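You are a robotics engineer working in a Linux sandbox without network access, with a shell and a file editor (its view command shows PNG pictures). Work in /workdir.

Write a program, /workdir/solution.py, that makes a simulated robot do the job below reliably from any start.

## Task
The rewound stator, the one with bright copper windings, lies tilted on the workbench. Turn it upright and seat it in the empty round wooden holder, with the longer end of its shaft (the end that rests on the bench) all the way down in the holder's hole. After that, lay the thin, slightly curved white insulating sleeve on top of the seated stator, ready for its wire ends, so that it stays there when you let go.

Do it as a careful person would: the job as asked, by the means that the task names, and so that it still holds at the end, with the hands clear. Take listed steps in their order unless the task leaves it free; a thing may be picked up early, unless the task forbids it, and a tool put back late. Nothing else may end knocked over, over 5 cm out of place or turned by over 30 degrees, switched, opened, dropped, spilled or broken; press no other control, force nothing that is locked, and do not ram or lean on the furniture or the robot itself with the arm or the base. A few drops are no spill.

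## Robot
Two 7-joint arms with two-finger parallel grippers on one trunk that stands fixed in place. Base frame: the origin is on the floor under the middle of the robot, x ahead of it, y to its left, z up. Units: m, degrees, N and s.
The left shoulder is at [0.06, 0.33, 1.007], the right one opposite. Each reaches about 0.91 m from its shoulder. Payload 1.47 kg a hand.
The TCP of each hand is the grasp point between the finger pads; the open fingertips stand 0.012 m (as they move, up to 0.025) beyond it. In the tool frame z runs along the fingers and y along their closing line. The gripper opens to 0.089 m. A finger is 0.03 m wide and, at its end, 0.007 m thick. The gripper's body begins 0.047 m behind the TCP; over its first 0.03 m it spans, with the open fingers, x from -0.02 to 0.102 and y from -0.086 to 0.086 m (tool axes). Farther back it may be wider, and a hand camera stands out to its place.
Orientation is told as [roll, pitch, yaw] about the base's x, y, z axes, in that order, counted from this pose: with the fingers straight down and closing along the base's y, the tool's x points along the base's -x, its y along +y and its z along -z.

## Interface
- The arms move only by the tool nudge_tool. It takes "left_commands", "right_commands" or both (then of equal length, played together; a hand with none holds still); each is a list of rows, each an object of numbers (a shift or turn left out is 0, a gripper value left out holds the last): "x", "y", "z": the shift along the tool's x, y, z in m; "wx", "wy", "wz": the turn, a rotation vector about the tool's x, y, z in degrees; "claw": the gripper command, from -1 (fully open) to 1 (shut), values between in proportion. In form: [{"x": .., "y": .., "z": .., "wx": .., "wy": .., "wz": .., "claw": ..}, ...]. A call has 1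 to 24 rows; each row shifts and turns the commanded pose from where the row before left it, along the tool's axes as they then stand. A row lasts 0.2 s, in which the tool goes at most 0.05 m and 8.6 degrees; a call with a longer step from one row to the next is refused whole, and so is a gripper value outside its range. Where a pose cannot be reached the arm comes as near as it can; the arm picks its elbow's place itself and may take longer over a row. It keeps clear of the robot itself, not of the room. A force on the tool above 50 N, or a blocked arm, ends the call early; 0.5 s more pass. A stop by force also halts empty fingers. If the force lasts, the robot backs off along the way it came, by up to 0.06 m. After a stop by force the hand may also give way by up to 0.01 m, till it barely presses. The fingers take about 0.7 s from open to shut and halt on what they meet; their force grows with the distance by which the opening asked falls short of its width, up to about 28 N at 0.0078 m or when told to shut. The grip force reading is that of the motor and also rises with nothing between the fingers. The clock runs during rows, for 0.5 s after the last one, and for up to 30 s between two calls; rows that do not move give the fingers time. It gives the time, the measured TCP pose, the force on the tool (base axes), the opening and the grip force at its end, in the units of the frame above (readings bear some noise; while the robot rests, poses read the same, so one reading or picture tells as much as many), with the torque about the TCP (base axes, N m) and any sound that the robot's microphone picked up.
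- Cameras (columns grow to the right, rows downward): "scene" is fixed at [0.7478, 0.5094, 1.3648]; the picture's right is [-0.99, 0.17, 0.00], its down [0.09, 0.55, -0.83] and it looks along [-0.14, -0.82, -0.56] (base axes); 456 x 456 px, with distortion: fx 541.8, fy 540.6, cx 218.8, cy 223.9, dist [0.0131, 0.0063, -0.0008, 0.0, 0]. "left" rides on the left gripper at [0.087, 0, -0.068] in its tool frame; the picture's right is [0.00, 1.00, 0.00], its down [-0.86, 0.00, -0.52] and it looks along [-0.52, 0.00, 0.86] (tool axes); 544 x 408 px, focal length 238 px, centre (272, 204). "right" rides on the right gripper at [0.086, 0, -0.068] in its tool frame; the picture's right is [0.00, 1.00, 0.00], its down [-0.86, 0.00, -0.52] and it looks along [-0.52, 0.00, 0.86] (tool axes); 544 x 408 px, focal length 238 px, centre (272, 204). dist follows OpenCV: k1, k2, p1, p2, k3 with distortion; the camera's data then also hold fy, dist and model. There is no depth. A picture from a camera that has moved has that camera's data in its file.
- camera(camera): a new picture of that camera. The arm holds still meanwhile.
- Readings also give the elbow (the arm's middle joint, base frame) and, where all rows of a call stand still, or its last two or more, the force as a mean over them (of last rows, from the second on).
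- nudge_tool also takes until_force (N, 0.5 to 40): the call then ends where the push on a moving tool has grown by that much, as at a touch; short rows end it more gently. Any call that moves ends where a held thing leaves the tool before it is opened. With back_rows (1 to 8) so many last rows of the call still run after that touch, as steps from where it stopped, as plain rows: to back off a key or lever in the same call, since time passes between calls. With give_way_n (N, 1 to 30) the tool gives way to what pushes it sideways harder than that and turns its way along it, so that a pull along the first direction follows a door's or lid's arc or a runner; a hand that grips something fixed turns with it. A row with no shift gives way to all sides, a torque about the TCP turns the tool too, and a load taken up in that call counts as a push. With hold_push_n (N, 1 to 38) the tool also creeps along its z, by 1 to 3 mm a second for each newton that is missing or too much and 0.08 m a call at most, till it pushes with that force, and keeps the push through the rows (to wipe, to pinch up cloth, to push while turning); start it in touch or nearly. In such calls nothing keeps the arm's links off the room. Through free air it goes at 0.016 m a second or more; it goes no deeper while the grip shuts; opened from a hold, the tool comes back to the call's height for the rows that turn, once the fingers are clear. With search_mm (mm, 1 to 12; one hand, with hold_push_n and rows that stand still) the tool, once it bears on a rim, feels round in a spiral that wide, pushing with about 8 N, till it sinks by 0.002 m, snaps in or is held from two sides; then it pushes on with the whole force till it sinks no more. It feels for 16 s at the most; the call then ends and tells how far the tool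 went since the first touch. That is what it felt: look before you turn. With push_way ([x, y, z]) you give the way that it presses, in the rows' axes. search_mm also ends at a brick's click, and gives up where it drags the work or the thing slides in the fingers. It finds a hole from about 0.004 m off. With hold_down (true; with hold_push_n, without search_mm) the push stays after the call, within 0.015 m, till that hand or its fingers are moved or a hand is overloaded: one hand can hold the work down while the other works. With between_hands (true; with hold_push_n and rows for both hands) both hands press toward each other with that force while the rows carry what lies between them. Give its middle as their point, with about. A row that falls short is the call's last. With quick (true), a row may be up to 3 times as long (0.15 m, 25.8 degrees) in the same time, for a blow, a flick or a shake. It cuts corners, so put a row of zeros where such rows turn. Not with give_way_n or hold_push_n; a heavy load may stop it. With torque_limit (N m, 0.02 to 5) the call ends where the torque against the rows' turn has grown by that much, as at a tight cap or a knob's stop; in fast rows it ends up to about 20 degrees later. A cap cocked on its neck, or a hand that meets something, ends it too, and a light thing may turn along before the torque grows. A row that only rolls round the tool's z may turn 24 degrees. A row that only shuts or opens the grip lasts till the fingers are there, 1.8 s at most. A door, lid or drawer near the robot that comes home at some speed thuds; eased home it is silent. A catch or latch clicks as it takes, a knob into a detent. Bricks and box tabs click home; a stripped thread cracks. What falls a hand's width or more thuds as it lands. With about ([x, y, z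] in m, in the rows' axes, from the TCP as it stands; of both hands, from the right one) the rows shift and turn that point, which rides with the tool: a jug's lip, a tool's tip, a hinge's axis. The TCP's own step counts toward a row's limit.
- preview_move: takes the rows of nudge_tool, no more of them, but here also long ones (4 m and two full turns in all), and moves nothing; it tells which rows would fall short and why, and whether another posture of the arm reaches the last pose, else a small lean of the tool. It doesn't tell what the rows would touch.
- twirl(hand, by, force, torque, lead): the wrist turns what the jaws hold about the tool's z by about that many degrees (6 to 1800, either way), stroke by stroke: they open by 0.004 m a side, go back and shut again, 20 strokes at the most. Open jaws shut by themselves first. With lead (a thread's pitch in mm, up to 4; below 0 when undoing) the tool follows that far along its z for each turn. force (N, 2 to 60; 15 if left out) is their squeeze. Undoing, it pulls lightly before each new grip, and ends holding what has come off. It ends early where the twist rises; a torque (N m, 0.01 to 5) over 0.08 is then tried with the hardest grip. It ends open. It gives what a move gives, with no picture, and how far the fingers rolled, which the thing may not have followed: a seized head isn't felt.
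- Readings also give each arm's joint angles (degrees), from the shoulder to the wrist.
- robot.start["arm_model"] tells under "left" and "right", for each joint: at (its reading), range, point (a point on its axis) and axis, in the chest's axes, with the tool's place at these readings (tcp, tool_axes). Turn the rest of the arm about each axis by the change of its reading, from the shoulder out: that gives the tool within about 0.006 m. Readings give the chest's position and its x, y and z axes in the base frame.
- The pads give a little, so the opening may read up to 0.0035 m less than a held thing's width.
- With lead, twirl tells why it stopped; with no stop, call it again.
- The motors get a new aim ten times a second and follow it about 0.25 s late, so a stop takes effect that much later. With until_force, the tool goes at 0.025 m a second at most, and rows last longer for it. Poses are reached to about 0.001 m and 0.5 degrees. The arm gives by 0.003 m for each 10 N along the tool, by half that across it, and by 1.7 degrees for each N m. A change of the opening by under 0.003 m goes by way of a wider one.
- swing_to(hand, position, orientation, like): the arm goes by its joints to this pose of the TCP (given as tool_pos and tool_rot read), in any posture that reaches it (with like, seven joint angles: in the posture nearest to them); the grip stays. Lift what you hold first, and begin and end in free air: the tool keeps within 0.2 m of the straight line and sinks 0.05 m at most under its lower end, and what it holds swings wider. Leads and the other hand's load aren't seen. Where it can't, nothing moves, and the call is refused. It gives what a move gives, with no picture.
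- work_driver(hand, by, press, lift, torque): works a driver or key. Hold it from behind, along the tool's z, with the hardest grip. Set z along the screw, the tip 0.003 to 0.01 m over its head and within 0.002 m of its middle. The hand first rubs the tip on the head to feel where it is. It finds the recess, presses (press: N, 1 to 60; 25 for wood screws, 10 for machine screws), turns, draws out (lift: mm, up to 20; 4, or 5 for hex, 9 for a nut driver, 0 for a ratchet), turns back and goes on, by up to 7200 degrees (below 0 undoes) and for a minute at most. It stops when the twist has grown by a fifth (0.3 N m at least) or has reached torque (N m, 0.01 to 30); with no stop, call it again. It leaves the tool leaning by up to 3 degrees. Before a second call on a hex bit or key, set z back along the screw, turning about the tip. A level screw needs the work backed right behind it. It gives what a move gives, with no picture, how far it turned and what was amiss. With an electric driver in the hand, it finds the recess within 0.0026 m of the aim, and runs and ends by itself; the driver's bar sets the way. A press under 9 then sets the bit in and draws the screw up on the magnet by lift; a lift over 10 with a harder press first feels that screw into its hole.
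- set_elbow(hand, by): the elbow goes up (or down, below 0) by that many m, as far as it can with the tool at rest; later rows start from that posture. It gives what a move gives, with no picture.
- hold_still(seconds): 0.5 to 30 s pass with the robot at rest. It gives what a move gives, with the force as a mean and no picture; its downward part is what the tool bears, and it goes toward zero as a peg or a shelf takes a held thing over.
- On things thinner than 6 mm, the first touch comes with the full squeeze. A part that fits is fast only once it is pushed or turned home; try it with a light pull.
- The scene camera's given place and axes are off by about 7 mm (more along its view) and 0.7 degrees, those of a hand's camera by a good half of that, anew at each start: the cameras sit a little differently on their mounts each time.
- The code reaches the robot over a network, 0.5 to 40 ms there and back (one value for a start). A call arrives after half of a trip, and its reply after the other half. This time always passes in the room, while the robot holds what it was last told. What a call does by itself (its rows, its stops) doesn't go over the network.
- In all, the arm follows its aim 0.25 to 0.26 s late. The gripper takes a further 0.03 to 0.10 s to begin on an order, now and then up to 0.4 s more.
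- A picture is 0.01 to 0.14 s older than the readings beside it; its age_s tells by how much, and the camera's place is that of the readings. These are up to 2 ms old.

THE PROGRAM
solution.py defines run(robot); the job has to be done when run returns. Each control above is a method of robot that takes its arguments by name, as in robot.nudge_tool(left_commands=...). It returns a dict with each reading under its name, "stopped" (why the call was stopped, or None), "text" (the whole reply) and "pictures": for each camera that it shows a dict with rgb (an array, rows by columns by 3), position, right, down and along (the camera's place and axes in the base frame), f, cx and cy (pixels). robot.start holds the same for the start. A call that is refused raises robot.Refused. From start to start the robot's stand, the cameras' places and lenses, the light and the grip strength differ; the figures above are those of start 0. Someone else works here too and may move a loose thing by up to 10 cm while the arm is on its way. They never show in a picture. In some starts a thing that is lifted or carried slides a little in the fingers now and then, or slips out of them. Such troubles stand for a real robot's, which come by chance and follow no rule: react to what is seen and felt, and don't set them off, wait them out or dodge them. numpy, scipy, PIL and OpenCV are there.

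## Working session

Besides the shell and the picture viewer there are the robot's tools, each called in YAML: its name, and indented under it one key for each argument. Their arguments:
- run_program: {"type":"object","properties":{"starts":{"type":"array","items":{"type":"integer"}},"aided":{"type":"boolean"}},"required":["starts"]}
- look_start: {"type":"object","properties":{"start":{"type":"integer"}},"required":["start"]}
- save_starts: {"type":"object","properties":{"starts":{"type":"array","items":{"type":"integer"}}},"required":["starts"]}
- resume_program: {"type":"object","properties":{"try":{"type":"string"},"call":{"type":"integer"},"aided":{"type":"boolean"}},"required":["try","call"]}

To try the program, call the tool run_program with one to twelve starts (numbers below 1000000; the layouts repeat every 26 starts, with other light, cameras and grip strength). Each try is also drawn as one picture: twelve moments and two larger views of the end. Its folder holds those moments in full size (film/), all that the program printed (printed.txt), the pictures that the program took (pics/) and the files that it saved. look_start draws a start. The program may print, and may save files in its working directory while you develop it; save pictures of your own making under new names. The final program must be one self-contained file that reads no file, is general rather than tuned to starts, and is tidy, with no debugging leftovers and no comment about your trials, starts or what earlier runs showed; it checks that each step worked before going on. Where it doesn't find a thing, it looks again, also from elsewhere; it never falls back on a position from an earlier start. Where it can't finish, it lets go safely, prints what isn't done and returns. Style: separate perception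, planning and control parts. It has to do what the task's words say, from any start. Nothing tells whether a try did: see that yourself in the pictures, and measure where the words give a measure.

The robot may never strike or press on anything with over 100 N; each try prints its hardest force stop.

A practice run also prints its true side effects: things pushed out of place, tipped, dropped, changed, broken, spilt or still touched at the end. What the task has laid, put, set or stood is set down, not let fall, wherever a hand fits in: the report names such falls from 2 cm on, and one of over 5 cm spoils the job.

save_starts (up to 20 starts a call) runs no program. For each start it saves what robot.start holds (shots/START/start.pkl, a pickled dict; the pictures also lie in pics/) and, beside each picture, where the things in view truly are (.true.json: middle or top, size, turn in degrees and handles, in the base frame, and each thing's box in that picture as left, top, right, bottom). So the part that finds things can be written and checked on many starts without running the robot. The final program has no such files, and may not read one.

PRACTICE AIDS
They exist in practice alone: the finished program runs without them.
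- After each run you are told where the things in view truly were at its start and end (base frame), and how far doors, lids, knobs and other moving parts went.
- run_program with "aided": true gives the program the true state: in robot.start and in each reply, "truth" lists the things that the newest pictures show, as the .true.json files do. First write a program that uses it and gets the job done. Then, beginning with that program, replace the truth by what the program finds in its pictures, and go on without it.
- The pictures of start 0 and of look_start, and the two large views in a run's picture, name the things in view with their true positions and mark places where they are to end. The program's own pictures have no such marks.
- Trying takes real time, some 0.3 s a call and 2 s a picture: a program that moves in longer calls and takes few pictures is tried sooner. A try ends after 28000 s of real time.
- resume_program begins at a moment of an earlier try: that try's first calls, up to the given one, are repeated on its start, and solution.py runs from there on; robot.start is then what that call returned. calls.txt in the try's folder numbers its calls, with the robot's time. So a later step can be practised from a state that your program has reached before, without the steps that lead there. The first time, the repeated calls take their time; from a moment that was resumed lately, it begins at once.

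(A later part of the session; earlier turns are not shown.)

```bash
cd /workdir; cat src/a_geometry.py src/c_planning.py
```

```text
"""Stand the rewound stator in its wooden holder, then lay the white sleeve on it.

The right hand does the work while the left hand's camera watches from the side.
Parts: geometry, perception, planning, control, and the job that ties them together.
Units are metres, degrees and newtons; places are in the robot's base frame.
"""
from collections import namedtuple
from functools import cached_property
from itertools import combinations, product

import cv2
import numpy as np
from scipy.integrate import cumulative_trapezoid
from scipy.optimize import least_squares
from scipy.spatial.transform import Rotation


class Trouble(Exception):
    """A step that could not be done."""


class Blocked(Trouble):
    """A move that ran into something."""


# ======================================================================================
# Geometry: frames and the shapes of the parts
# ======================================================================================

X, Y, UP = np.eye(3)
Pose = namedtuple("Pose", "place axes")  # a tool: its TCP, and its axes as columns
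Stance = namedtuple("Stance", "foot axis")  # a turned part: its lower end and its axis
Drum = namedtuple("Drum", "radius low high")  # a solid cylinder on a part's axis


def norm(v):
    return np.linalg.norm(v, axis=-1)


def unit(v):
    return np.asarray(v, float) / norm(v)[..., None]


def apart(a, b):
    """The level distance between places."""
    return norm((a - b)[..., :2])


def turn(axis, degrees):
    return Rotation.from_rotvec(unit(axis) * degrees, degrees=True).as_matrix()


def turn_vector(matrix):
    return Rotation.from_matrix(matrix).as_rotvec(degrees=True)


def angle_between(a, b):
    return np.degrees(np.arctan2(norm(np.cross(a, b)), np.dot(a, b)))


def turn_onto(a, b):
    """The shortest rotation that takes direction a to direction b."""
    return turn(np.cross(a, b) + 1e-12 * Y, angle_between(a, b))


def heading_of(v):
    return np.degrees(np.arctan2(v[1], v[0]))


def direction(heading, tilt=90.0):
    """The unit vector with this compass heading and this tilt from straight up."""
    h, t = np.broadcast_arrays(np.radians(heading), np.radians(tilt))
    return np.stack([np.cos(h) * np.sin(t), np.sin(h) * np.sin(t), np.cos(t)], -1)


def wrap(degrees):
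    return (degrees + 180.0) % 360.0 - 180.0


def frame(z, towards_x):
    """Axes with this z, and with x as near to the given direction as it can be."""
    y = unit(np.cross(z, towards_x))
    return np.stack([np.cross(y, z), y, np.broadcast_to(z, y.shape)], -1)


def rings(radii, heights, count=20):
    """Points on circles about the z axis."""
    around = direction((np.arange(count) + 0.5) * 360.0 / count)
    return np.concatenate([r * around + h * UP for r, h in product(radii, heights)])


class TurnedPart:
    """A part that is round about its axis.

    drums: its solid pieces; sharp: those with crisp outlines; rims: further crisp
    circles (radius, height); patches: (material, points) on its surface.
    """

    def __init__(self, drums, sharp, rims, patches):
        self.drums, self.sharp, self.patches = drums, sharp, patches
        self.rims = rims + [(d.radius, h) for d in sharp for h in (d.low, d.high)]

    def hides(self, points, eye):
        """Whether the part stands between these points and the eye (both in its frame)."""
        ray, slack = eye - points, 0.0003
        a = np.sum(ray[..., :2] ** 2, -1) + 1e-12
        b = np.sum(ray[..., :2] * points[..., :2], -1)
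        c = np.sum(points[..., :2] ** 2, -1)
        hidden = False
        for radius, low, high in self.drums:
            half = np.sqrt(np.maximum(b * b - a * (c - (radius - slack) ** 2), 0))
            ends = [(h - points[..., 2]) / (ray[..., 2] + 1e-12) for h in (low + slack, high - slack)]
            enter = np.maximum(np.maximum((-b - half) / a, np.minimum(*ends)), 0)
            hidden = hidden | (enter < np.minimum((-b + half) / a, np.maximum(*ends)))
        return hidden

    def outline(self, eye, spacing):
        """Points and tangents of the crisp edges seen from an eye in the part's x-z plane."""
        points, tangents = [], []
        for radius, height in self.rims:
            ring = rings([radius], [height], 2 * int(np.pi * min(radius, 0.03) / spacing + 4))
            points.append(ring)
            tangents.append(np.cross(UP, ring) / radius)
        for (radius, low, high), side in product(self.sharp, (-1, 1)):
            grazing = side * np.degrees(np.arccos(radius / max(eye[0], 1.01 * radius)))
            heights = np.arange(low + spacing, high - spacing / 2, spacing)
            points.append(radius * direction(grazing) + heights[:, None] * UP)
            tangents.append(np.tile(UP, (len(heights), 1)))
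        points, tangents = np.concatenate(points), np.concatenate(tangents)
        seen = ~self.hides(points, eye)
        return points[seen], tangents[seen]

    def surface(self, stance):
        """Points all over the part's drums, in the base frame."""
        points = [rings(np.linspace(r, 0, int(r / 0.008) + 1, endpoint=False),
                        np.linspace(low, high, int((high - low) / 0.006) + 2), int(r * 600) + 8)
                  for r, low, high in self.drums]
        return stance.foot + np.concatenate(points) @ turn_onto(UP, stance.axis).T


SHAFT = Drum(0.006, 0.0, 0.122)  # heights count from the tip of the shaft's longer end
COLLAR = Drum(0.0075, 0.048, 0.098)
CORE = Drum(0.050, 0.065, 0.081)
WINDINGS = Drum(0.044, 0.060, 0.086)
CORE_MIDDLE = (CORE.low + CORE.high) / 2
GRIP_HEIGHT = (COLLAR.high + SHAFT.high) / 2  # the fingers hold the shaft above its collar
ON_TIP, LYING, ON_RIM, UPSIDE_DOWN = 0.1, 55.9, 90.0, 137.0  # the tilts at which the stator rests
PROPS = (0.0, 0.012, 0.024)  # the heights of low things that it may rest on
STATOR = TurnedPart(
    drums=[SHAFT, COLLAR, CORE, WINDINGS], sharp=[SHAFT, COLLAR, CORE],
    rims=[(0.0475, CORE.low - 0.0015), (0.0475, CORE.high + 0.0015)],
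    patches=[("iron", rings([CORE.radius], [0.069, 0.077])),
             ("copper", rings([0.030, 0.040], [WINDINGS.low, WINDINGS.high])),
             ("steel", rings([SHAFT.radius], [0.006, 0.018, 0.030, 0.042, 0.104, 0.116], 6))])

BASE = Drum(0.055, 0.0, 0.012)
BOSS = Drum(0.022, BASE.high, 0.050)
HOLE = Drum(0.0083, 0.006, BOSS.high)  # its radius at the chamfered mouth
HOLDER = TurnedPart(
    drums=[BASE, BOSS], sharp=[BASE, BOSS], rims=[(HOLE.radius, HOLE.high)],
    patches=[("wood", rings([0.035, 0.050], [BASE.high], 14)),
             ("wood", rings([0.016], [BOSS.high], 10)),
             ("shade", rings([0.003], [HOLE.high], 5)),
             ("not wood", rings([0.064], [BASE.high], 16))])
FILLED_HOLDER = TurnedPart(  # the holder's outline, where the seated stator does not hide it
    drums=HOLDER.drums + [Drum(r, low + HOLE.low, high + HOLE.low) for r, low, high in STATOR.drums],
    sharp=[BASE, BOSS], rims=[], patches=[])

SLEEVE_LENGTH, SLEEVE_BOW, SLEEVE_RADIUS = 0.056, 0.007, 0.002
# slope: how steeply it rises towards its heading; bow: how far its ends lie to the left;
# hook: how much more it bends at its front end
Sleeve = namedtuple("Sleeve", "middle heading slope bow hook", defaults=[0.0])
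# The ways in which it rests, as (height, slope): flat on the bench or a prop, or leaning on one.
SLEEVE_RESTS = [(prop, 0.0) for prop in PROPS] + [(0.007, 15.0)]
WIRE_RADIUS, WIRE_HEIGHT = 0.038, 0.092  # the loose wire ends arch over the windings here


def core_of(stator):
    return stator.foot + CORE_MIDDLE * stator.axis


def stator_at(core, axis):
    return Stance(core - CORE_MIDDLE * axis, axis)


def tilt_of(stance):
    return angle_between(stance.axis, UP)


def core_height(tilt):
    """How high the stator's core is when it touches the bench at this tilt."""
    cosine, sine, _ = direction(tilt)
    return max(d.radius * sine + (CORE_MIDDLE - end) * cosine for d in STATOR.drums for end in (d.low, d.high))


def mouth_of(holder):
    return holder.foot + HOLE.high * UP


def seat_of(holder):
    """The stator's stance when it is all the way down in the holder."""
    return Stance(holder.foot + HOLE.low * UP, UP)


def holder_under(stator):
    return Stance(stator.foot - HOLE.low * UP, UP)


def sleeve_line(sleeve, shares):
    """Points along one sleeve or many (shares of -1 to 1 span it), and its left side."""
    along = direction(sleeve.heading, 90 - sleeve.slope)[..., None, :]
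    left = direction(sleeve.heading + 90)[..., None, :]
    bow, hook = (np.asarray(bend)[..., None, None] for bend in (sleeve.bow, sleeve.hook))
    shares = np.asarray(shares)[:, None]
    chord = SLEEVE_LENGTH - 8 / 3 * (bow ** 2 + hook ** 2) / SLEEVE_LENGTH
    aside = bow * shares ** 2 + hook * (shares ** 3 - shares)
    return sleeve.middle[..., None, :] + shares * chord / 2 * along + aside * left, left


# ======================================================================================
# Planning: postures, viewpoints, grasps and paths
# ======================================================================================

FINGERS_DOWN = np.diag([-1.0, 1.0, -1.0])  # the tool's axes at zero roll, pitch and yaw
CAMERA_PLACE, CAMERA_SIGHT = np.array([0.086, 0.0, -0.068]), unit([-0.517, 0.0, 0.856])
FULL_OPENING, FINGERTIP, FINGER_HALF_WIDTH = 0.089, 0.0245, 0.015


class Kinematics:
    """One arm's joints, as the robot describes them at the start."""

    def __init__(self, start, hand):
        model = start["arm_model"][hand]
        chest, chest_axes = np.array(start["chest position"]), np.array(start["chest axes"])
        self.zero, self.limits = np.array(model["at"]), np.array(model["range"])
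        self.points, self.axes = chest + model["point"] @ chest_axes, unit(model["axis"] @ chest_axes)
        self.tool = Pose(chest + model["tcp"] @ chest_axes, (model["tool_axes"] @ chest_axes).T)
        self.shoulder = self.points[1]
        self.easy = np.array([20.0, 25.0, 0.0, 100.0, 0.0, 0.0, 0.0])  # elbow up, wrist straight

    def outward(self, place):
        """The heading from the shoulder to a place."""
        return heading_of(place - self.shoulder)

    def drawn_up(self, pose, height):
        """The pose taken up to this height at least, and inwards so that it stays in reach."""
        rise = max(0.0, height - pose.place[2])
        return Pose(pose.place + rise * (UP - 0.3 * direction(self.outward(pose.place))), pose.axes)

    def forward(self, joints):
        """The tool's pose, and a point on each joint's axis and that axis."""
        turns = Rotation.from_rotvec(self.axes * (joints - self.zero)[:, None], degrees=True).as_matrix()
        rotation, shift, points, axes = np.eye(3), np.zeros(3), [], []
        for point, axis, own in zip(self.points, self.axes, turns):
            points.append(rotation @ point + shift)
            axes.append(rotation @ axis)
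            rotation = rotation @ own
            shift = points[-1] - rotation @ point
        tool = Pose(rotation @ self.tool.place + shift, rotation @ self.tool.axes)
        return tool, np.array(points), np.array(axes)

    def solve(self, pose, joints=None):
        """Joint angles for a pose, kept clear of the limits and near the easy posture, or None."""
        joints = self.easy if joints is None else joints
        for step in range(40):
            tool, points, axes = self.forward(joints)
            error = np.r_[pose.place - tool.place, 0.25 * np.radians(turn_vector(pose.axes @ tool.axes.T))]
            if step > 6 and norm(error) < 5e-4:
                return joints
            jacobian = np.vstack([np.cross(axes, tool.place - points).T, 0.25 * axes.T])
            inverse = jacobian.T @ np.linalg.inv(jacobian @ jacobian.T + 2e-4 * np.eye(6))
            relax = (np.eye(7) - inverse @ jacobian) @ (self.easy - joints) * (0.3 if step < 6 else 0.0)
            change = np.degrees(inverse @ error) + relax
            change *= min(1, 25 / (np.abs(change).max() + 1e-9))
            joints = np.clip(joints + change, *(self.limits + [6, -6]).T)
        return None

    def strain(self, poses):
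        """How awkward it is to pass through these poses in turn; infinite where one is out of reach."""
        joints, worst = None, 0.0
        for pose in poses:
            joints = self.solve(pose, joints)
            if joints is None:
                return np.inf
            bends = (joints - self.easy) / [150, 150, 150, 200, 90, 90, 130]
            stretch = max(0.0, 50 - joints[3]) / 20
            worst = max(worst, np.sum(bends ** 2) + stretch ** 2)
        return worst


def raised(pose, height):
    return Pose(pose.place + height * UP, pose.axes)


def leaning(heading, lean, spin=0.0):
    """Tool axes with the fingers leaning from straight down towards a heading.

    Without spin, the camera is on the far side and the fingers close across the heading.
    """
    return turn(UP, heading) @ turn(Y, -lean) @ turn(UP, 180 + spin) @ FINGERS_DOWN


def astride(arm, point, along, pitch, bank):
    """Tool axes that close across a level line, pitched along it and banked away from the shoulder."""
    side = np.sign(wrap(arm.outward(point) - along))
    return turn(direction(along), side * bank) @ leaning(along, pitch)


def viewpoint(target, axes, distance):
    """The tool pose at which the camera looks at a target from this distance."""
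    return Pose(target - axes @ (distance * CAMERA_SIGHT + CAMERA_PLACE), axes)


def hand_boxes(opening):
    """The fingers, the gripper's body, its camera and the wrist, as pairs of corners in tool axes."""
    gap, half = opening / 2, FINGER_HALF_WIDTH
    finger = np.array([[(-half, gap, -0.012), (half, gap + 0.011, FINGERTIP)],
                       [(-half, gap, -0.047), (half, gap + 0.024, -0.012)]])
    body = [[(-0.02, -0.086, -0.077), (0.03, 0.086, -0.047)],
            [(0.03, -0.025, -0.090), (0.102, 0.025, -0.047)],
            [(-0.045, -0.045, -0.250), (0.045, 0.045, -0.077)]]
    return np.sort(np.concatenate([finger, finger * [1, -1, 1], body]), axis=1)


def clearance(pose, opening, points):
    """The distance from the hand to the nearest of these points."""
    boxes, local = hand_boxes(opening), ((points - pose.place) @ pose.axes)[:, None]
    return norm(local - np.clip(local, boxes[:, 0], boxes[:, 1])).min(initial=1.0)


def lowest(pose, opening):
    """The height of the hand's lowest corner."""
    return pose.place[2] + (hand_boxes(opening) * pose.axes[2]).min(1).sum(1).min()


def kept_clear(arm, pose, solid):
    """The pose, raised until the open hand can come down to it without touching a solid."""
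    while any(clearance(arm.drawn_up(pose, pose.place[2] + rise), FULL_OPENING, solid) < 0.012
              for rise in (0.0, 0.03, 0.06, 0.09)):
        pose = arm.drawn_up(pose, pose.place[2] + 0.015)
    return pose


def bulk_penalty(pose, level):
    """A cost for bringing the hand's bulky parts down among the things on the bench."""
    bottom = pose.place[2] + (hand_boxes(FULL_OPENING)[4:] * pose.axes[2]).min(1).sum(1).min()
    return max(0.0, level + 0.10 - bottom) / 0.06


def easiest(arm, options, failure):
    """Of (cost, poses, plan) options, the plan whose cost plus the strain of its poses is least."""
    least, chosen = np.inf, None
    for cost, poses, plan in sorted(options, key=lambda option: option[0]):
        if cost < least and (total := cost + arm.strain(poses)) < least:
            least, chosen = total, plan
    if chosen is None:
        raise Trouble(failure)
    return chosen


def working_heading(arm, place):
    """The way in which the fingers point while they hold the stator over a place."""
    return arm.outward(place) + 8


def plan_lookout(arm, target, heading, other_hand):
    """A pose from which to see a target from about this heading, clear of the other hand's poses."""
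    corners = [corner for box in hand_boxes(FULL_OPENING) for corner in product(*box.T)]
    busy = np.array([pose.place + corners @ pose.axes.T for pose in other_hand]).reshape(-1, 3)
    distances, options = np.arange(0.29, 0.55, 0.04), []
    for aside, tilt, roll, distance in product((-20, -8, 0, 10), (58, 50), (-120, -90, -60), distances):
        back = direction(heading + aside, tilt)
        axes = frame(-back, UP) @ turn(UP, roll) @ turn(Y, angle_between(CAMERA_SIGHT, UP) - 10)
        pose = Pose(target + distance * back - axes @ CAMERA_PLACE, axes)
        if lowest(pose, FULL_OPENING) > target[2] + 0.045 and clearance(pose, FULL_OPENING, busy) > 0.025:
            options.append((abs(aside) / 100 + abs(tilt - 58) / 25 + 6 * distance, [pose], pose))
    return easiest(arm, options, "the holder cannot be watched from the side")


# ---- The stator ----

Hold = namedtuple("Hold", "foot axis")  # the held stator's stance in tool axes
# end: where the gripped end points; poses: the tool's, from its approach on; path: see uprighting
StatorPlan = namedtuple("StatorPlan", "end poses path")
APPROACH_OPENING = 0.05
SLANTS = (72, 60, 84, 90, 45, 30, 12)  # of the fingers to the shaft; the first is the best


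def hold_of(tool, stance):
    """The pads centre the shaft between them and square it to their closing line."""
    flat = [1, 0, 1]
    return Hold((stance.foot - tool.place) @ tool.axes * flat, unit(stance.axis @ tool.axes * flat))


def held_stance(tool, hold):
    return Stance(tool.place + tool.axes @ hold.foot, tool.axes @ hold.axis)


def tool_for(hold, stance, axes):
    """The tool pose, near the given axes, that brings the held stator to a stance."""
    axes = turn_onto(axes @ hold.axis, stance.axis) @ axes
    return Pose(stance.foot - axes @ hold.foot, axes)


def shaft_grasp(stator, roll, slant):
    """A grasp of the shaft's short end: slant is 0 end on and 90 from the side, roll 0 from above."""
    axes = frame(-stator.axis, turn(stator.axis, roll) @ -UP) @ turn(Y, slant)
    cosine, sine, _ = direction(slant)
    corner = (FINGERTIP - 0.007) * max(cosine, 0) + FINGER_HALF_WIDTH * sine
    return Pose(stator.foot + (COLLAR.high + 0.001 + corner) * stator.axis - 0.007 * axes[:, 2], axes)


def backed_off(pose):
    return Pose(pose.place - 0.055 * pose.axes[:, 2], pose.axes)


def room_for(poses, holder):
    """Whether the hand keeps off the bench and the holder in these poses."""
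    stand = HOLDER.surface(holder)
    return all(lowest(pose, APPROACH_OPENING) > holder.foot[2] + 0.006
               and clearance(pose, APPROACH_OPENING, stand) > 0.006 for pose in poses)


def tilting(stator, end_tilt, yaw, rolling=0.0, drift=(0, 0, 0), lift=0.0):
    """The (stance, rotation) steps that tilt the stator to an angle and yaw it about its core.

    rolling is 1 as it would roll and 0 with its core at rest; drift shifts it over the bench as well.
    It stays on the bench until it is nearly upright, as the pads cannot bear its torque before.
    """
    start, hinge, shares = tilt_of(stator), np.cross(stator.axis, UP), np.linspace(0, 1, 21)
    tilts, yaws = start + shares * (end_tilt - start), yaw * shares ** 2
    heights = np.array([core_height(tilt) for tilt in tilts])
    forward = heights[:, None] * direction(heading_of(stator.axis) + yaws)
    shifts = rolling * cumulative_trapezoid(forward, np.radians(tilts), axis=0, initial=0)
    shifts += np.outer(shares, drift)
    shifts[:, 2] = heights - heights[0] + lift * np.maximum(0.0, 1 - tilts / min(start, 34))
    rotations = [turn(UP, about) @ turn(hinge, start - tilt) for about, tilt in zip(yaws, tilts)]
    return [(stator_at(core_of(stator) + shift, rotation @ stator.axis), rotation)
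            for shift, rotation in zip(shifts, rotations)]


def uprighting(stator, axes, heading, holder, home):
    """The (stance, tool axes) steps that stand the stator up and leave the tool facing a heading.

    Unless the holder is in the way, it is drawn back towards its home, the clear spot where
    it first lay, and nearly abreast of the holder, which is within easy reach.
    """
    yaw = wrap(heading + 90 - heading_of(turn_onto(stator.axis, UP) @ -axes[:, 1]))
    drift = np.clip(np.r_[holder.foot[0] - 0.02, home[1:]] - core_of(stator), -0.1, 0.1)
    room = min(apart(core_of(stator), holder.foot), CORE.radius + BASE.radius) - 0.015
    for way in (drift, drift * X):
        steps = tilting(stator, 0.0, yaw, drift=way, lift=0.010)
        if all(apart(stance.foot, holder.foot) > BASE.radius + 0.012 and apart(core_of(stance), holder.foot) > room
               for stance, _ in steps[5:]):
            break
    else:
        steps = tilting(stator, 0.0, yaw, rolling=1.0, lift=0.010 + BASE.high)
    return [(stance, rotation @ axes) for stance, rotation in steps]


def carrying_axis(place, holder):
    """The stator's axis on its way: leaning clearly away from the bench's edge and from the holder.

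    Should it fall, it then topples straight onto the bench instead of wobbling and rolling off.
    """
    return direction(heading_of(X + 0.9 * direction(heading_of(place - holder.foot))), 19.0)


def plan_seating(arm, stator, holder, home, blocked_ways):
    """The best way to take the loose stator by its short end, stand it up and bring it to the holder."""
    heading, solid, options = working_heading(arm, holder.foot), STATOR.surface(stator), []
    for roll, slant in product(range(-180, 180, 20), SLANTS):
        grasp = shaft_grasp(stator, roll, slant)
        if grasp.axes[2, 2] > -0.2 or clearance(grasp, APPROACH_OPENING, solid) < 0.004:
            continue
        hold, path = hold_of(grasp, stator), uprighting(stator, grasp.axes, heading, holder, home)
        poses = [backed_off(grasp)] + [tool_for(hold, *step) for step in path[::4]]
        if not room_for(poses, holder):
            continue
        poses += [tool_for(hold, Stance(holder.foot + height * UP, UP), path[-1][1]) for height in (0.07, 0.0)]
        swing = angle_between(grasp.axes[:, 1], poses[-1].axes[:, 1])
        cost = max(bulk_penalty(pose, holder.foot[2]) for pose in poses)
        cost += swing / 120 + abs(slant - SLANTS[0]) / 40
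        cost += sum(angle_between(grasp.axes[:, 2], way) < 25 for way in blocked_ways)
        options.append((cost, poses, StatorPlan(stator.axis, poses, path)))
    return easiest(arm, options, "the stator lies where the hand cannot take it")


def tipping(stator, yaw, holder):
    """The (stance, rotation) steps that roll the stator back onto its long end, or None.

    It is pulled farther than it would roll, so that it cannot wedge where it slides,
    and is then pushed back from the bench's front edge, beyond the holder's middle.
    """
    steps = tilting(stator, ON_RIM - 20, yaw, rolling=1.4)[::2]
    last, rotation = steps[-1]
    push = max(0.0, holder.foot[0] + 0.014 - core_of(last)[0]) * X
    steps += [(Stance(last.foot + share * push, last.axis), rotation) for share in (0.5, 1.0)]
    cores = np.array([core_of(stance) for stance, _ in steps])
    room = apart(cores, holder.foot)
    on_bench = cores[:, 0].min() > min(cores[0, 0], holder.foot[0] - BASE.radius) - 0.008
    return steps if on_bench and room.min() > min(room[0], CORE.radius + BOSS.radius) - 0.004 else None


def plan_tipping(arm, stator, holder):
    """The best way to take a stator that has rolled over by its long end, and tip it back."""
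    ways = {yaw: tipping(stator, yaw, holder) for yaw in range(-120, 121, 40)}
    solid, options = STATOR.surface(stator), []
    for flip, pitch, bank in product((0, 180), range(-14, 50, 7), (0, 12, 24)):
        axes = astride(arm, stator.foot, heading_of(stator.axis) + flip, pitch, bank)
        grasp = Pose(stator.foot + 0.024 * stator.axis - 0.007 * axes[:, 2], axes)
        if clearance(grasp, APPROACH_OPENING, solid) < 0.004:
            continue
        for yaw in filter(ways.get, ways):
            poses = [Pose(stance.foot + rotation @ (grasp.place - stator.foot), rotation @ axes)
                     for stance, rotation in ways[yaw]]
            if room_for(poses, holder):
                poses.insert(0, backed_off(grasp))
                cost = bulk_penalty(poses[-1], holder.foot[2]) + (bank / 20) ** 2 + abs(yaw) / 80
                options.append((cost, poses, StatorPlan(-stator.axis, poses, None)))
    return easiest(arm, options, "the stator has rolled over where the hand cannot tip it back")


# ---- The sleeve ----

Pinch = namedtuple("Pinch", "pose pitch opening overhang")  # overhang: from the fingers to its middle
NARROW_OPENING, RELEASE_OPENING = 0.008, 0.011


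def aim_beside(place, stator):
    """Where to aim a camera, so that the seated stator does not hide a place close to it."""
    return place + max(0.0, 0.115 - apart(place, stator.foot)) * direction(heading_of(place - stator.foot))


def pinch_pose(arm, point, along, pitch, bank):
    """The pose with the fingertips' lowest corners astride a line at a point."""
    axes, low_corner = astride(arm, point, along, pitch, bank), -FINGER_HALF_WIDTH * min(0.8, pitch / 25)
    return Pose(point - axes @ [low_corner, 0, FINGERTIP], axes)


def plan_pick(arm, sleeve, stator):
    """How to pinch the sleeve, at its middle if there is room. Fingers set askew turn it into line."""
    shares = np.array([0.0, -0.4, 0.4, -0.75, 0.75])
    points, options = sleeve_line(sleeve, shares)[0] - SLEEVE_RADIUS * UP, []
    solid = np.concatenate([STATOR.surface(stator), HOLDER.surface(holder_under(stator))])
    solid = solid[solid[:, 2] > points[:, 2].min() + 0.005]
    ways = product((1, -1), range(-60, 61, 20), range(0, 49, 12), (0, 4, 8, 12))
    for (share, point), (facing, skew, pitch, bank) in product(zip(shares, points), ways):
        pose = pinch_pose(arm, point, sleeve.heading + 90 * (1 - facing) + skew, pitch, bank)
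        opening = 0.018 + abs(skew) * 0.0002
        if pose.axes[:, 2] @ direction(arm.outward(point)) < -0.2:
            continue
        if all(clearance(raised(pose, height), opening, solid) > 0.006 for height in (0.0, 0.03, 0.06, 0.09)):
            cost = (bank / 11) ** 2 + (pitch / 45) ** 2 + (skew / 45) ** 2 + 1.5 * abs(share)
            pinch = Pinch(pose, pitch, opening, -facing * share * SLEEVE_LENGTH / 2)
            options.append((cost, [raised(pose, 0.03), raised(pose, -0.005)], pinch))
    return easiest(arm, options, "the sleeve lies where the hand cannot take it")


def carrying_pose(arm, pose, stator):
    """The pose lifted straight up over the stator's top, and leant outwards if the reach needs it."""
    place = np.r_[pose.place[:2], stator.foot[2] + SHAFT.high + FINGERTIP + 0.008]
    hinge = direction(arm.outward(place) - 90)
    lifted = {lean: Pose(place, turn(hinge, lean) @ pose.axes) for lean in (0, 6, 12, 20)}
    return easiest(arm, [(lean / 40, [high], high) for lean, high in lifted.items()],
                   "the sleeve cannot be lifted over the stator")


def plan_laying(arm, pinch, stator, wires):
    """The pose that lays the held sleeve along the windings, clear of the shaft and the wire ends."""
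    start, solid, options = carrying_pose(arm, pinch.pose, stator), STATOR.surface(stator), []
    shaft = solid[solid[:, 2] > stator.foot[2] + WINDINGS.high + 0.002]
    for heading, side, bank, tip in product(range(0, 360, 15), (-90, 90), (0, 7, 14), (-8, 0, 8)):
        middle = stator.foot + WINDINGS.high * UP + 0.028 * direction(heading)
        point = middle - pinch.overhang * direction(heading + side)
        pose = pinch_pose(arm, point, heading + side, max(0, pinch.pitch + tip), bank)
        swing = turn_vector(pose.axes @ start.axes.T)
        if norm(swing) < 150 and clearance(pose, RELEASE_OPENING, shaft) > 0.003:
            halfway = Pose((start.place + pose.place) / 2, turn(swing + 1e-9, norm(swing) / 2) @ start.axes)
            crowding = wires[np.arange(heading - 50, heading + 51) % 360].mean() / wires.mean()
            cost = 1.5 * crowding + norm(swing) / 400 + (bank / 25) ** 2 + (tip / 15) ** 2
            options.append((cost, [halfway, raised(pose, 0.02)], pose))
    return easiest(arm, options, "the top of the stator is out of reach")
```

```bash
cd /workdir; cat src/d_control.py; sed -n 1,290p src/e_job.py
```

```text
# ======================================================================================
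# Control: moving the arms and the fingers
# ======================================================================================

ROWS_PER_CALL = 24


class Arm:
    """One arm, with its gripper and its camera."""

    def __init__(self, robot, hand):
        self.robot, self.hand, self.reply = robot, hand, robot.start
        self.model = Kinematics(robot.start, hand)
        self.camera = Camera(robot.start["pictures"][hand])

    def reading(self, name):
        return np.array(self.reply[f"{self.hand}_{name}"], float)

    @property
    def pose(self):
        axes = Rotation.from_euler("xyz", self.reading("tool_rot"), degrees=True).as_matrix() @ FINGERS_DOWN
        return Pose(self.reading("tool_pos"), axes)

    @property
    def opening(self):
        return float(self.reading("grip_width"))

    def is_at(self, pose, tolerance=0.003):
        here = self.pose
        return norm(pose.place - here.place) < tolerance and norm(turn_vector(pose.axes @ here.axes.T)) < 2

    def look(self):
        return View(self.robot.camera(camera=self.hand)["pictures"][self.hand], self.camera)

    def play(self, rows, **options):
        """Play the rows; returns why the arm stopped early, or None."""
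        for first in range(0, len(rows), ROWS_PER_CALL):
            commands = {f"{self.hand}_commands": rows[first:first + ROWS_PER_CALL]}
            try:
                self.reply = self.robot.nudge_tool(**commands, **options)
            except self.robot.Refused as refusal:
                raise Trouble(f"the {self.hand} arm refuses a move ({refusal})") from refusal
            if self.reply["stopped"]:
                return self.reply["stopped"]
        return None

    def rest(self, rows=2):
        """Let the arm settle and renew its readings."""
        self.play([{}] * rows)

    def grip(self, opening):
        self.play([{"claw": float(np.clip(1 - 2 * opening / FULL_OPENING, -1, 1))}])

    def rows_through(self, poses, step):
        rows, last = [], self.pose
        for pose in poses:
            shift, twist = pose.place - last.place, turn_vector(last.axes.T @ pose.axes)
            count = int(max(norm(shift) / step, norm(twist) / 7.0)) + 1
            for i in range(count):
                axes = last.axes @ Rotation.from_rotvec(twist * i / count, degrees=True).as_matrix()
                values = np.r_[shift @ axes, twist] / count
                rows.append(dict(zip(("x", "y", "z", "wx", "wy", "wz"), values.tolist())))
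            last = pose
        return rows

    def move(self, *poses, step=0.03, until_force=None):
        """Go straight through the poses; returns why the arm stopped early, or None."""
        options = {"until_force": until_force} if until_force else {}
        return self.play(self.rows_through(poses, step) + [{}], **options)

    def reach(self, pose, tolerance=0.001, **options):
        """Go straight to a pose through free air, and correct what is left."""
        for _ in range(3):
            if self.move(pose, **options):
                raise Blocked(f"the {self.hand} hand was stopped on its way")
            if self.is_at(pose, tolerance):
                return
        if not self.is_at(pose):
            raise Trouble(f"the {self.hand} hand fell short of its aim")

    def feel_down(self, depth, step, force):
        """Go straight down, by this depth at most; returns whether something was met."""
        return bool(self.move(raised(self.pose, -depth), step=step, until_force=force))

    def rise_to(self, height):
        """Draw the hand up, and a little towards the shoulder, if it is below this height."""
        here = self.pose
        if here.place[2] < height - 0.005:
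            self.move(self.model.drawn_up(here, height))

    def swing(self, pose):
        """Go to a pose by the joints, in an easy posture if there is a way to it."""
        joints = self.model.solve(pose)
        if joints is None:
            raise Trouble(f"a pose is out of the {self.hand} arm's reach")
        angles = Rotation.from_matrix(pose.axes @ FINGERS_DOWN).as_euler("xyz", degrees=True)
        for posture in ({"like": joints.tolist()}, {}):
            try:
                self.reply = self.robot.swing_to(hand=self.hand, position=pose.place.tolist(),
                                                 orientation=angles.tolist(), **posture)
                return
            except self.robot.Refused:
                continue
        raise Trouble(f"the {self.hand} arm finds no way to a pose")

    def travel(self, pose, height):
        """Go to a pose, crossing over at this height at least and feeling the way down from there."""
        self.rise_to(height)
        self.swing(self.model.drawn_up(pose, height))
        self.reach(pose, 0.003, until_force=10 if pose.place[2] < height else None)


# ======================================================================================
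# The job
# ======================================================================================

ATTEMPTS = 12
USUAL_BENCH = 0.75  # only to aim the first pictures; the true height is measured

# Rounds of wide views, each further round from elsewhere:
# (hand, x and y aimed at, the tool's heading, lean and spin, distance).
SURVEYS = [[("left", 0.72, 0.12, -15, 35, 0, 0.45), ("left", 0.72, 0.02, -25, 45, -50, 0.42),
            ("right", 0.72, -0.25, 5, 31, 0, 0.47), ("right", 0.72, -0.15, 15, 35, 50, 0.42),
            ("right", 0.72, -0.18, 10, 58, 0, 0.42)],
           [("left", 0.72, 0.25, 0, 40, 0, 0.45), ("right", 0.72, -0.42, -15, 40, 0, 0.45),
            ("right", 0.85, -0.15, 20, 45, 0, 0.45), ("right", 0.70, -0.05, 30, 40, -40, 0.42)]]
CLOSE_SHOTS = [(60, 0.27), (33, 0.22)]  # (the tool's lean, distance): slanting, and from above
LOW_SHOT = (82, 0.30)  # this one sees under the stator's core
PARKING = {"left": Pose(np.array([0.52, 0.36, 1.10]), leaning(0, 35)),
           "right": Pose(np.array([0.52, -0.36, 1.10]), leaning(0, 35))}

CARRYING_GAP = 0.018  # how high the shaft's tip passes over the holder
# Where to try next, across and along the closing line, when the tip lands on the hole's rim.
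PECKS = 0.001 * np.array([(0, 0), (0, 1.2), (0, -1.2), (0, 0), (1.3, 0), (-1.3, 0), (0, 2.4), (0, -2.4),
                          (1.5, 1.5), (-1.5, -1.5), (1.5, -1.5), (-1.5, 1.5), (0, 3.6), (0, -3.6)])


class Scene:
    """Takes pictures from where they are needed and keeps the cameras calibrated."""

    def __init__(self, arms):
        self.arms, self.level = arms, USUAL_BENCH
        self.solid = np.zeros((0, 3))  # points that the hands keep clear of while they look
        self.album = self.wide = self.survey(SURVEYS[0])
        self.level = bench_level(calibrate(self.album))

    @property
    def free_height(self):
        """A height at which the TCP passes over everything on the bench."""
        return self.level + 0.19

    def view_from(self, arm, pose):
        arm.travel(kept_clear(arm.model, pose, self.solid), self.free_height)
        if arm.opening < FULL_OPENING - 0.003:
            arm.grip(FULL_OPENING)
        return arm.look()

    def views_from(self, arm, poses):
        """The views from those of the poses that can be reached."""
        views = []
        for pose in poses:
            try:
                views.append(self.view_from(arm, pose))
            except Trouble:
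                continue
        return views

    def park(self, hand):
        if not self.arms[hand].is_at(PARKING[hand], 0.02):
            self.arms[hand].travel(PARKING[hand], self.free_height)

    def survey(self, shots):
        views = []
        for hand, other in (("left", "right"), ("right", "left")):
            self.park(other)
            poses = [viewpoint(np.array([x, y, self.level]), leaning(*way), distance)
                     for who, x, y, *way, distance in shots if who == hand]
            views += self.views_from(self.arms[hand], poses)
        if not views:
            raise Trouble("no place to look from can be reached")
        return views

    def close_views(self, target, shots=CLOSE_SHOTS):
        self.park("left")
        arm = self.arms["right"]
        heading = arm.model.outward(target)
        poses = [viewpoint(target, leaning(heading, lean), distance) for lean, distance in shots]
        views = self.views_from(arm, poses)
        if len(self.album) < 10:
            self.album = self.album + views
            calibrate(self.album)
        return views

    def side_view(self, foot, right_poses=()):
        """The left hand's view of the holder's place, along the right hand's closing line."""
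        self.park("right")
        arm, heading = self.arms["left"], working_heading(self.arms["right"].model, foot) + 90
        target = np.r_[foot[:2], self.level + BOSS.high]
        return self.view_from(arm, plan_lookout(arm.model, target, heading, right_poses))

    def locate(self, name, find, place_of, hint, shots=CLOSE_SHOTS):
        """Find a thing in close views: by a hint, by the last wide views, or by new ones."""
        def rough_finds():
            yield hint
            yield find(self.wide, self.level)
            for survey in SURVEYS:
                self.wide = self.survey(survey)
                yield find(self.wide, self.level)

        for rough in filter(None, rough_finds()):
            for _ in range(2):
                views = self.close_views(place_of(rough), shots)
                found = views and find(views, self.level)
                if not found:
                    break
                if norm(place_of(found) - place_of(rough)) < 0.04:
                    return found
                rough = found
        raise Trouble(f"the {name} is nowhere to be seen")


class Watch:
    """The left hand's camera, standing beside the holder while the stator is put in."""

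    def __init__(self, scene):
        self.scene, self.arm = scene, scene.arms["left"]
        self.holder = self.offset = None  # offset: what is left between the two cameras' calibrations

    def take_post(self, right_poses):
        view = self.scene.side_view(self.holder.foot, right_poses)
        if self.offset is None:
            seen = refit_holder(self.holder, [view])
            if DEBUG: note('offset', seen and self.holder.foot - seen.foot)
            if not seen or norm(seen.foot - self.holder.foot) > 0.007:
                raise Trouble("the holder is not where it was")
            self.offset = self.holder.foot - seen.foot

    def look(self):
        """A new view; the holder's place is renewed if it has moved."""
        view = self.arm.look()
        view.place = view.place + self.offset
        holder = refit_holder(self.holder, [view]) or find_holder([view], self.holder.foot[2])
        if holder and norm(holder.foot - self.holder.foot) > 0.0007:
            self.holder = holder
        if DEBUG: note('watch', self.holder.foot, holder and holder.foot - self.holder.foot)
        return view, holder is not None


class ShaftStep:
    """A step that holds the stator by its shaft."""

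    def __init__(self, scene, stator, plan):
        self.scene, self.arm, self.stator, self.plan = scene, scene.arms["right"], stator, plan
        self.hold = None

    @property
    def holding(self):
        return self.arm.opening > SHAFT.radius

    def check_grip(self):
        if not self.holding:
            raise Trouble("the stator slipped out of the fingers")

    def take(self):
        """Close in on the shaft, look once more in case it was moved, and grip it."""
        approach, grasp = self.plan.poses[:2]
        if not still_there(self.stator, self.scene.view_from(self.arm, approach)):
            raise Trouble("the stator is not where it was")
        try:
            self.close_on_shaft(grasp)
        except Trouble:
            self.arm.move(approach, step=0.015)
            raise
        self.hold = hold_of(self.arm.pose, self.stator)

    def close_on_shaft(self, grasp):
        """Shut the fingers, and again nearer to the end if they caught the thicker collar."""
        for extra in (0.0, 0.003, 0.006):
            self.arm.grip(APPROACH_OPENING)
            self.arm.reach(Pose(grasp.place + extra * self.plan.end, grasp.axes), step=0.005, until_force=8)
            self.arm.grip(0.0)
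            if abs(self.arm.opening - 2 * SHAFT.radius) < 0.0016:
                return
        self.arm.grip(APPROACH_OPENING)
        raise Trouble("the fingers did not close on the shaft")


class TippingStep(ShaftStep):
    """One attempt to tip a stator that has rolled over back onto its long end."""

    def __init__(self, scene, stator, holder):
        super().__init__(scene, stator, plan_tipping(scene.arms["right"].model, stator, holder))

    def run(self):
        self.take()
        self.arm.move(*self.plan.poses[2:], step=0.006, until_force=25)
        self.arm.grip(APPROACH_OPENING)
        self.arm.move(backed_off(self.arm.pose), step=0.015)


class SeatingStep(ShaftStep):
    """One attempt to take the loose stator, stand it up and seat it."""

    def __init__(self, scene, stator, watch, home, blocked_ways):
        model = scene.arms["right"].model
        super().__init__(scene, stator, plan_seating(model, stator, watch.holder, home, blocked_ways))
        self.watch, self.heading = watch, working_heading(model, watch.holder.foot)

    def run(self):
        self.watch.take_post(self.plan.poses)
        self.take()
        try:
            self.bring_over_hole()
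            self.insert()
        except Trouble:
            self.put_back()
            raise
        finally:
            self.let_go()

    @property
    def stance(self):
        return held_stance(self.arm.pose, self.hold)

    def height_over(self, level):
        return self.stance.foot[2] - self.watch.holder.foot[2] - level

    def carry(self, *path, **options):
        """Move the held stator through (stance, tool axes) steps; returns whether it met something."""
        stopped = self.arm.move(*(tool_for(self.hold, *step) for step in path), **{"step": 0.012, **options})
        self.check_grip()
        if stopped and "until_force" not in options:
            raise Blocked("the stator met something on its way")
        return bool(stopped)

    def upright_at(self, foot):
        return Stance(foot, UP), self.plan.path[-1][1]

    def over_hole(self, height, offset=(0, 0)):
        closing = direction(self.heading + 90)
        aside = offset[0] * np.cross(closing, UP) + offset[1] * closing
        return self.upright_at(mouth_of(self.watch.holder) + height * UP + aside)

    def check_hold(self, lowest_seen=0.0):
        """See how the stator sits in the fingers now; returns whether the holder is in view too."""
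        self.arm.rest(1)
        self.check_grip()
        view, holder_seen = self.watch.look()
        stance = find_held(self.stance, self.arm.pose, view, lowest_seen)
        if stance:
            self.hold = hold_of(self.arm.pose, stance)
        if DEBUG: note('hold', self.hold.foot, self.hold.axis, 'tip', self.stance.foot - self.watch.holder.foot, 'axis', self.stance.axis)
        return stance is not None and holder_seen

    def bring_over_hole(self):
        """Stand the stator up, see how it is held, and carry it up and across."""
        (stand, _), axes = self.plan.path[-1]
        axis = carrying_axis(stand, self.watch.holder)
        self.carry(*self.plan.path[1:-3], (Stance(stand, axis), axes))
        self.check_hold()
        over = mouth_of(self.watch.holder) + CARRYING_GAP * UP
        self.carry(*((Stance(foot, axis), axes) for foot in (np.r_[stand[:2], over[2]], over)))

    def aim(self, offset):
        """Bring the tip to just above the hole, upright, correcting by what the watch sees."""
        for _ in range(6):
            if not self.check_hold():
                raise Trouble("the stator and the holder cannot be made out from the side")
            hover = self.over_hole(0.006, offset)
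            miss = hover[0].foot - self.stance.foot
            if norm(miss[:2]) < 0.0008 and abs(miss[2]) < 0.004 and angle_between(self.stance.axis, UP) < 1.5:
                return
            if norm(miss[:2]) > 0.008 or miss[2] > 0.004:
                high = self.over_hole(0.014, offset)
                self.carry(self.upright_at(np.r_[self.stance.foot[:2], high[0].foot[2]]), high)
            self.carry(hover, step=0.008)

    def lower(self, depth, step, force):
        """Lower the stator straight down until it meets something; returns whether it did."""
        touched = self.arm.feel_down(depth, step, force)
        self.check_grip()
        return touched

    def insert(self):
        """Feel the tip into the hole and lower it till it stands on the bottom."""
        for offset in PECKS:
            self.aim(offset)
            if not self.lower(self.height_over(BOSS.high) + 0.008, 0.0015, 4):
                break
            if DEBUG: note('peck failed', offset, self.height_over(BOSS.high))
            self.arm.move(raised(self.arm.pose, 0.006), step=0.004)
        else:
            raise Trouble("the shaft does not find the hole")
        for force in (6, 12, 18):
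            touched = self.lower(self.height_over(HOLE.low) + 0.008, 0.003, force)
            if touched and self.height_over(HOLE.low) > 0.004:
                self.check_hold(BOSS.high)
            if DEBUG: note('bottom', touched, self.height_over(HOLE.low))
            if touched and self.height_over(HOLE.low) < 0.005:
                return
```

```bash
cd /workdir; sed -n 290,530p src/e_job.py; cat dev/debug_tail.py
```

```text
                return
        raise Trouble("the shaft sticks in the hole")

    def put_back(self):
        """Lay a stator that is still held back on the bench, the way it came."""
        if not self.holding:
            return
        stand = self.plan.path[-1][0].foot
        if apart(self.stance.foot, stand) > 0.02:
            height = mouth_of(self.watch.holder)[2] + CARRYING_GAP
            self.carry(*(self.upright_at(np.r_[foot[:2], height]) for foot in (self.stance.foot, stand)))
        done = np.argmin([angle_between(stance.axis, self.stance.axis) for stance, _ in self.plan.path])
        self.carry(*self.plan.path[done::-1], until_force=15)

    def let_go(self):
        self.arm.grip(APPROACH_OPENING)
        self.arm.move(raised(self.arm.pose, 0.045), step=0.015)


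class SleeveStep:
    """One attempt to pinch the sleeve and lay it on the seated stator."""

    def __init__(self, scene, sleeve, stator, wires):
        self.scene, self.arm = scene, scene.arms["right"]
        self.sleeve, self.stator, self.wires = sleeve, stator, wires
        self.pinch = None

    def run(self):
        self.close_in()
        self.take()
        try:
            self.lay()
        except Trouble:
            self.put_back()
            raise
        finally:
            self.let_go()

    @property
    def holding(self):
        """The pads give so much that the sleeve may read as a fraction of its width."""
        return self.arm.opening > 0.0003

    def close_in(self):
        """Bring the hand over the sleeve, following it if it has been moved."""
        for _ in range(3):
            self.pinch = plan_pick(self.arm.model, self.sleeve, self.stator)
            view = self.scene.view_from(self.arm, raised(self.pinch.pose, 0.03))
            seen = find_sleeve_near([view], self.sleeve.middle, 0.12, self.sleeve.slope)
            if not seen:
                break
            shift = seen.middle - self.sleeve.middle
            if DEBUG: note('sleeve', self.sleeve.middle, 'seen', shift, 'pitch', self.pinch.pitch, 'over', float(self.pinch.overhang), 'open', self.pinch.opening, 'bank', np.degrees(np.arcsin(self.pinch.pose.axes[2, 1])))
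            if abs(shift @ direction(seen.heading + 90)) < 0.003 and norm(shift) < 0.008:
                return
            self.sleeve = seen
        raise Trouble("the sleeve is not where it was")

    def touch_down(self, pose):
        """Lower the hand to about this pose until it meets something; returns whether it did."""
        self.arm.reach(raised(pose, 0.014), 0.0015, step=0.005, until_force=6)
        return self.arm.feel_down(0.022, 0.0015, 3)

    def take(self):
        """Narrow the fingers and feel for the bench again before shutting, so that both tips are low."""
        self.arm.grip(self.pinch.opening)
        self.touch_down(self.pinch.pose)
        self.arm.grip(NARROW_OPENING)
        self.arm.feel_down(0.005, 0.001, 3)
        self.arm.grip(0.0)
        if DEBUG: note('pinch', self.arm.pose.place - self.pinch.pose.place, self.arm.opening)
        if not self.holding or self.arm.opening > NARROW_OPENING:
            self.let_go()
            raise Trouble("the fingers did not close on the sleeve")

    def carry_over(self, pose):
        """Carry the sleeve straight up and across, so that it stays above the bench."""
        for way in (self.arm.pose, pose):
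            stopped = self.arm.move(carrying_pose(self.arm.model, way, self.stator), step=0.015)
            if not self.holding:
                raise Trouble("the sleeve slipped out of the fingers")
            if stopped:
                raise Trouble("the sleeve met something on its way")

    def lay(self):
        """Bring the sleeve over the stator, following that if it has been moved, and set it down."""
        for _ in range(3):
            place = plan_laying(self.arm.model, self.pinch, self.stator, self.wires)
            if DEBUG: note('lay at', heading_of(place.place + FINGERTIP * place.axes[:, 2] - self.stator.foot), np.degrees(np.arcsin(place.axes[2, :2])).round().tolist(), (self.wires[::20] * 1000).round().astype(int).tolist())
            self.carry_over(place)
            seen = find_upright([self.arm.look()], self.scene.level)
            if DEBUG: note('before laying', seen and seen.foot - self.stator.foot)
            if not seen or norm(seen.foot - self.stator.foot) < 0.006:
                break
            self.stator = seen
        touched = self.touch_down(place)
        if DEBUG: note('laid', self.arm.pose.place - place.place, self.arm.opening)
        if not touched:
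            raise Trouble("the top of the stator is not where it was")

    def put_back(self):
        """Lay a sleeve that is still held back where it was taken."""
        if self.holding:
            self.carry_over(self.pinch.pose)
            self.touch_down(self.pinch.pose)

    def let_go(self):
        self.arm.grip(RELEASE_OPENING)
        self.arm.move(raised(self.arm.pose, 0.04), step=0.008)


class Job:
    """The two steps of the job, each of which can be tried again until its result is seen."""

    def __init__(self, robot):
        self.arms = {hand: Arm(robot, hand) for hand in ("left", "right")}
        self.stator = self.home = self.sleeve = self.seated = self.top_views = None
        self.blocked_ways = []

    @cached_property
    def scene(self):
        return Scene(self.arms)

    @cached_property
    def watch(self):
        return Watch(self.scene)

    def locate_stator(self):
        self.stator = self.scene.locate("stator", find_stator, core_of, self.stator, [LOW_SHOT] + CLOSE_SHOTS)
        if self.home is None:
            self.home = core_of(self.stator)
        if DEBUG: note('stator', self.stator.foot + 0.061 * self.stator.axis, heading_of(self.stator.axis), tilt_of(self.stator), versus_truth(self.arms['right'].robot, self.stator))

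    def locate_holder(self):
        """Find the holder anew, unless the stator covers the place where it was last seen."""
        last = self.watch.holder
        if last is None or apart(core_of(self.stator), last.foot) > CORE.radius + BASE.radius:
            self.watch.holder = self.scene.locate("empty holder", find_holder, mouth_of, last)
            if DEBUG: note('holder', self.watch.holder.foot, 'level', self.scene.level)
            self.scene.level, self.watch.offset = self.watch.holder.foot[2], None

    def locate_sleeve(self):
        self.sleeve = self.scene.locate("sleeve", find_sleeve,
                                        lambda sleeve: aim_beside(sleeve.middle, self.seated), self.sleeve)

    def stator_stands_at(self, seat):
        """Look from above: does the stator stand upright at about this place?"""
        self.top_views = self.scene.close_views(seat.foot + WINDINGS.high * UP)
        if not self.top_views:
            raise Trouble("the holder cannot be looked at from above")
        found = find_upright(self.top_views, self.scene.level)
        if DEBUG: note('stands', found and found.foot - seat.foot)
        self.seated = found or self.seated
        return found is not None

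    def stator_is_seated(self):
        """Look from above and from the side: does the stator stand in the holder, all the way down?"""
        if not self.watch.holder or not self.stator_stands_at(seat_of(self.watch.holder)):
            return False
        view = self.scene.side_view(self.seated.foot)
        return holder_shows_under(self.seated, view) and gap_under(self.seated, view) < 0.006

    def tip_back(self):
        """Tip a stator back that has rolled over; one on its rim may also be taken as it is."""
        try:
            TippingStep(self.scene, self.stator, self.watch.holder).run()
        except Trouble:
            if tilt_of(self.stator) > ON_RIM + 12:
                raise
        self.locate_stator()

    def seat_stator(self):
        if self.stator_is_seated():
            return
        self.locate_stator()
        self.locate_holder()
        if tilt_of(self.stator) > ON_RIM - 12:
            self.tip_back()
        step = SeatingStep(self.scene, self.stator, self.watch, self.home, self.blocked_ways)
        try:
            step.run()
        except Blocked:
            self.blocked_ways.append(step.plan.poses[0].axes[:, 2])
            raise
        if not self.stator_is_seated():
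            raise Trouble("the stator is not seen all the way down in the holder")

    def sleeve_is_laid(self):
        """Look at the stator from above: does the sleeve lie on it?"""
        if not self.stator_stands_at(self.seated):
            raise Trouble("the stator is no longer seen in the holder")
        top = self.seated.foot + (WINDINGS.high + SLEEVE_RADIUS) * UP
        sleeve = find_sleeve_near(self.top_views, top, CORE.radius)
        if DEBUG: note('sleeve on top', sleeve and sleeve.middle - top)
        return sleeve is not None and norm(sleeve.middle - top) < WINDINGS.radius

    def lay_sleeve(self):
        if self.sleeve and self.sleeve_is_laid():
            return
        self.scene.solid = STATOR.surface(self.seated)
        wires = wire_evidence(self.top_views[-1], self.seated)
        self.locate_sleeve()
        SleeveStep(self.scene, self.sleeve, self.seated, wires).run()
        if not self.sleeve_is_laid():
            raise Trouble("the sleeve is not seen on top of the stator")

    def clear_hands(self):
        for hand, arm in self.arms.items():
            try:
                arm.travel(PARKING[hand], PARKING[hand].place[2] - 0.12)
            except Trouble as trouble:
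                print(f"The {hand} hand is not parked: {trouble}.")


def succeeds(step):
    """Run a step until it works, a few times at the most."""
    for _ in range(ATTEMPTS):
        try:
            step()
            return True
        except Trouble as trouble:
            print(f"Trouble: {trouble}.")
    return False


def run(robot):
    job = Job(robot)
    if not succeeds(job.seat_stator):
        print("Not done: the stator is not seated, and the sleeve is not laid on it.")
    elif not succeeds(job.lay_sleeve):
        print("Not done: the sleeve is not lying on the seated stator.")
    else:
        print("Done: the stator is seated and the sleeve lies on top of it.")
    job.clear_hands()


DEBUG = True
import builtins as _b, pickle as _p
_out = None
def print(*a, **k):
    _b.print(*a, **k, file=_out); _out.flush()
    if a and isinstance(a[0], str) and a[0].startswith(('Trouble', 'Done', 'Not done', 'The ')): _b.print(*a)
def note(*a):
    print(*[(np.round(x * 1000, 1).tolist() if isinstance(x, np.ndarray) and np.abs(x).max() < 2 else round(float(x), 4) if isinstance(x, float) else x) for x in a])
class _Spy:
    def __init__(s, r): s.r = r; s.start = r.start; s.Refused = r.Refused; s.log = []; s.n = 0
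    def __getattr__(s, name):
        def f(**k):
            s.n += 1
            try: r = getattr(s.r, name)(**k)
            except s.r.Refused as e:
                print('#', s.n, name, 'REFUSED', str(e)[:200]); raise
            s.log.append((name, k, r)); h = k.get('hand') or k.get('camera') or ('left' if 'left_commands' in k else 'right')
            if name == 'camera': print('#', s.n, 'camera', h, end=' ')
            else:
                extra = [l[:110] for l in r['text'].split('\n') if 'reach' in l or 'heard' in l or 'clear' in l]
                print('#', s.n, r['time_s'], name[:5], h[0], len(k.get(h + '_commands', [])), [round(1000 * x) for x in r[h + '_tool_pos']], [round(x) for x in r[h + '_joint angles']], 'w', r[h + '_grip_width'], 'Fz', r[h + '_contact_force'][2], (r['stopped'] or '')[:70], *extra)
            return r
        return f
_run = run
def run(robot):
    global _out
    _out = open('out.txt', 'w'); spy = _Spy(robot)
    try: _run(spy)
    finally: _p.dump((robot.start, spy.log), open('log.pkl', 'wb'))
def versus_truth(spy, stator):
    for n, k, r in spy.log[::-1]:
        if n == 'camera':
            for t in r.get('truth') or []:
                if t['name'] == 'rewound stator':
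                    return 'TRUE %s yaw %s tilt %s err %s' % (t['centre'], t['yaw'], t.get('tilt'), np.round((stator.foot + .061 * stator.axis - t['centre']) * 1000, 1))
            return ''
```

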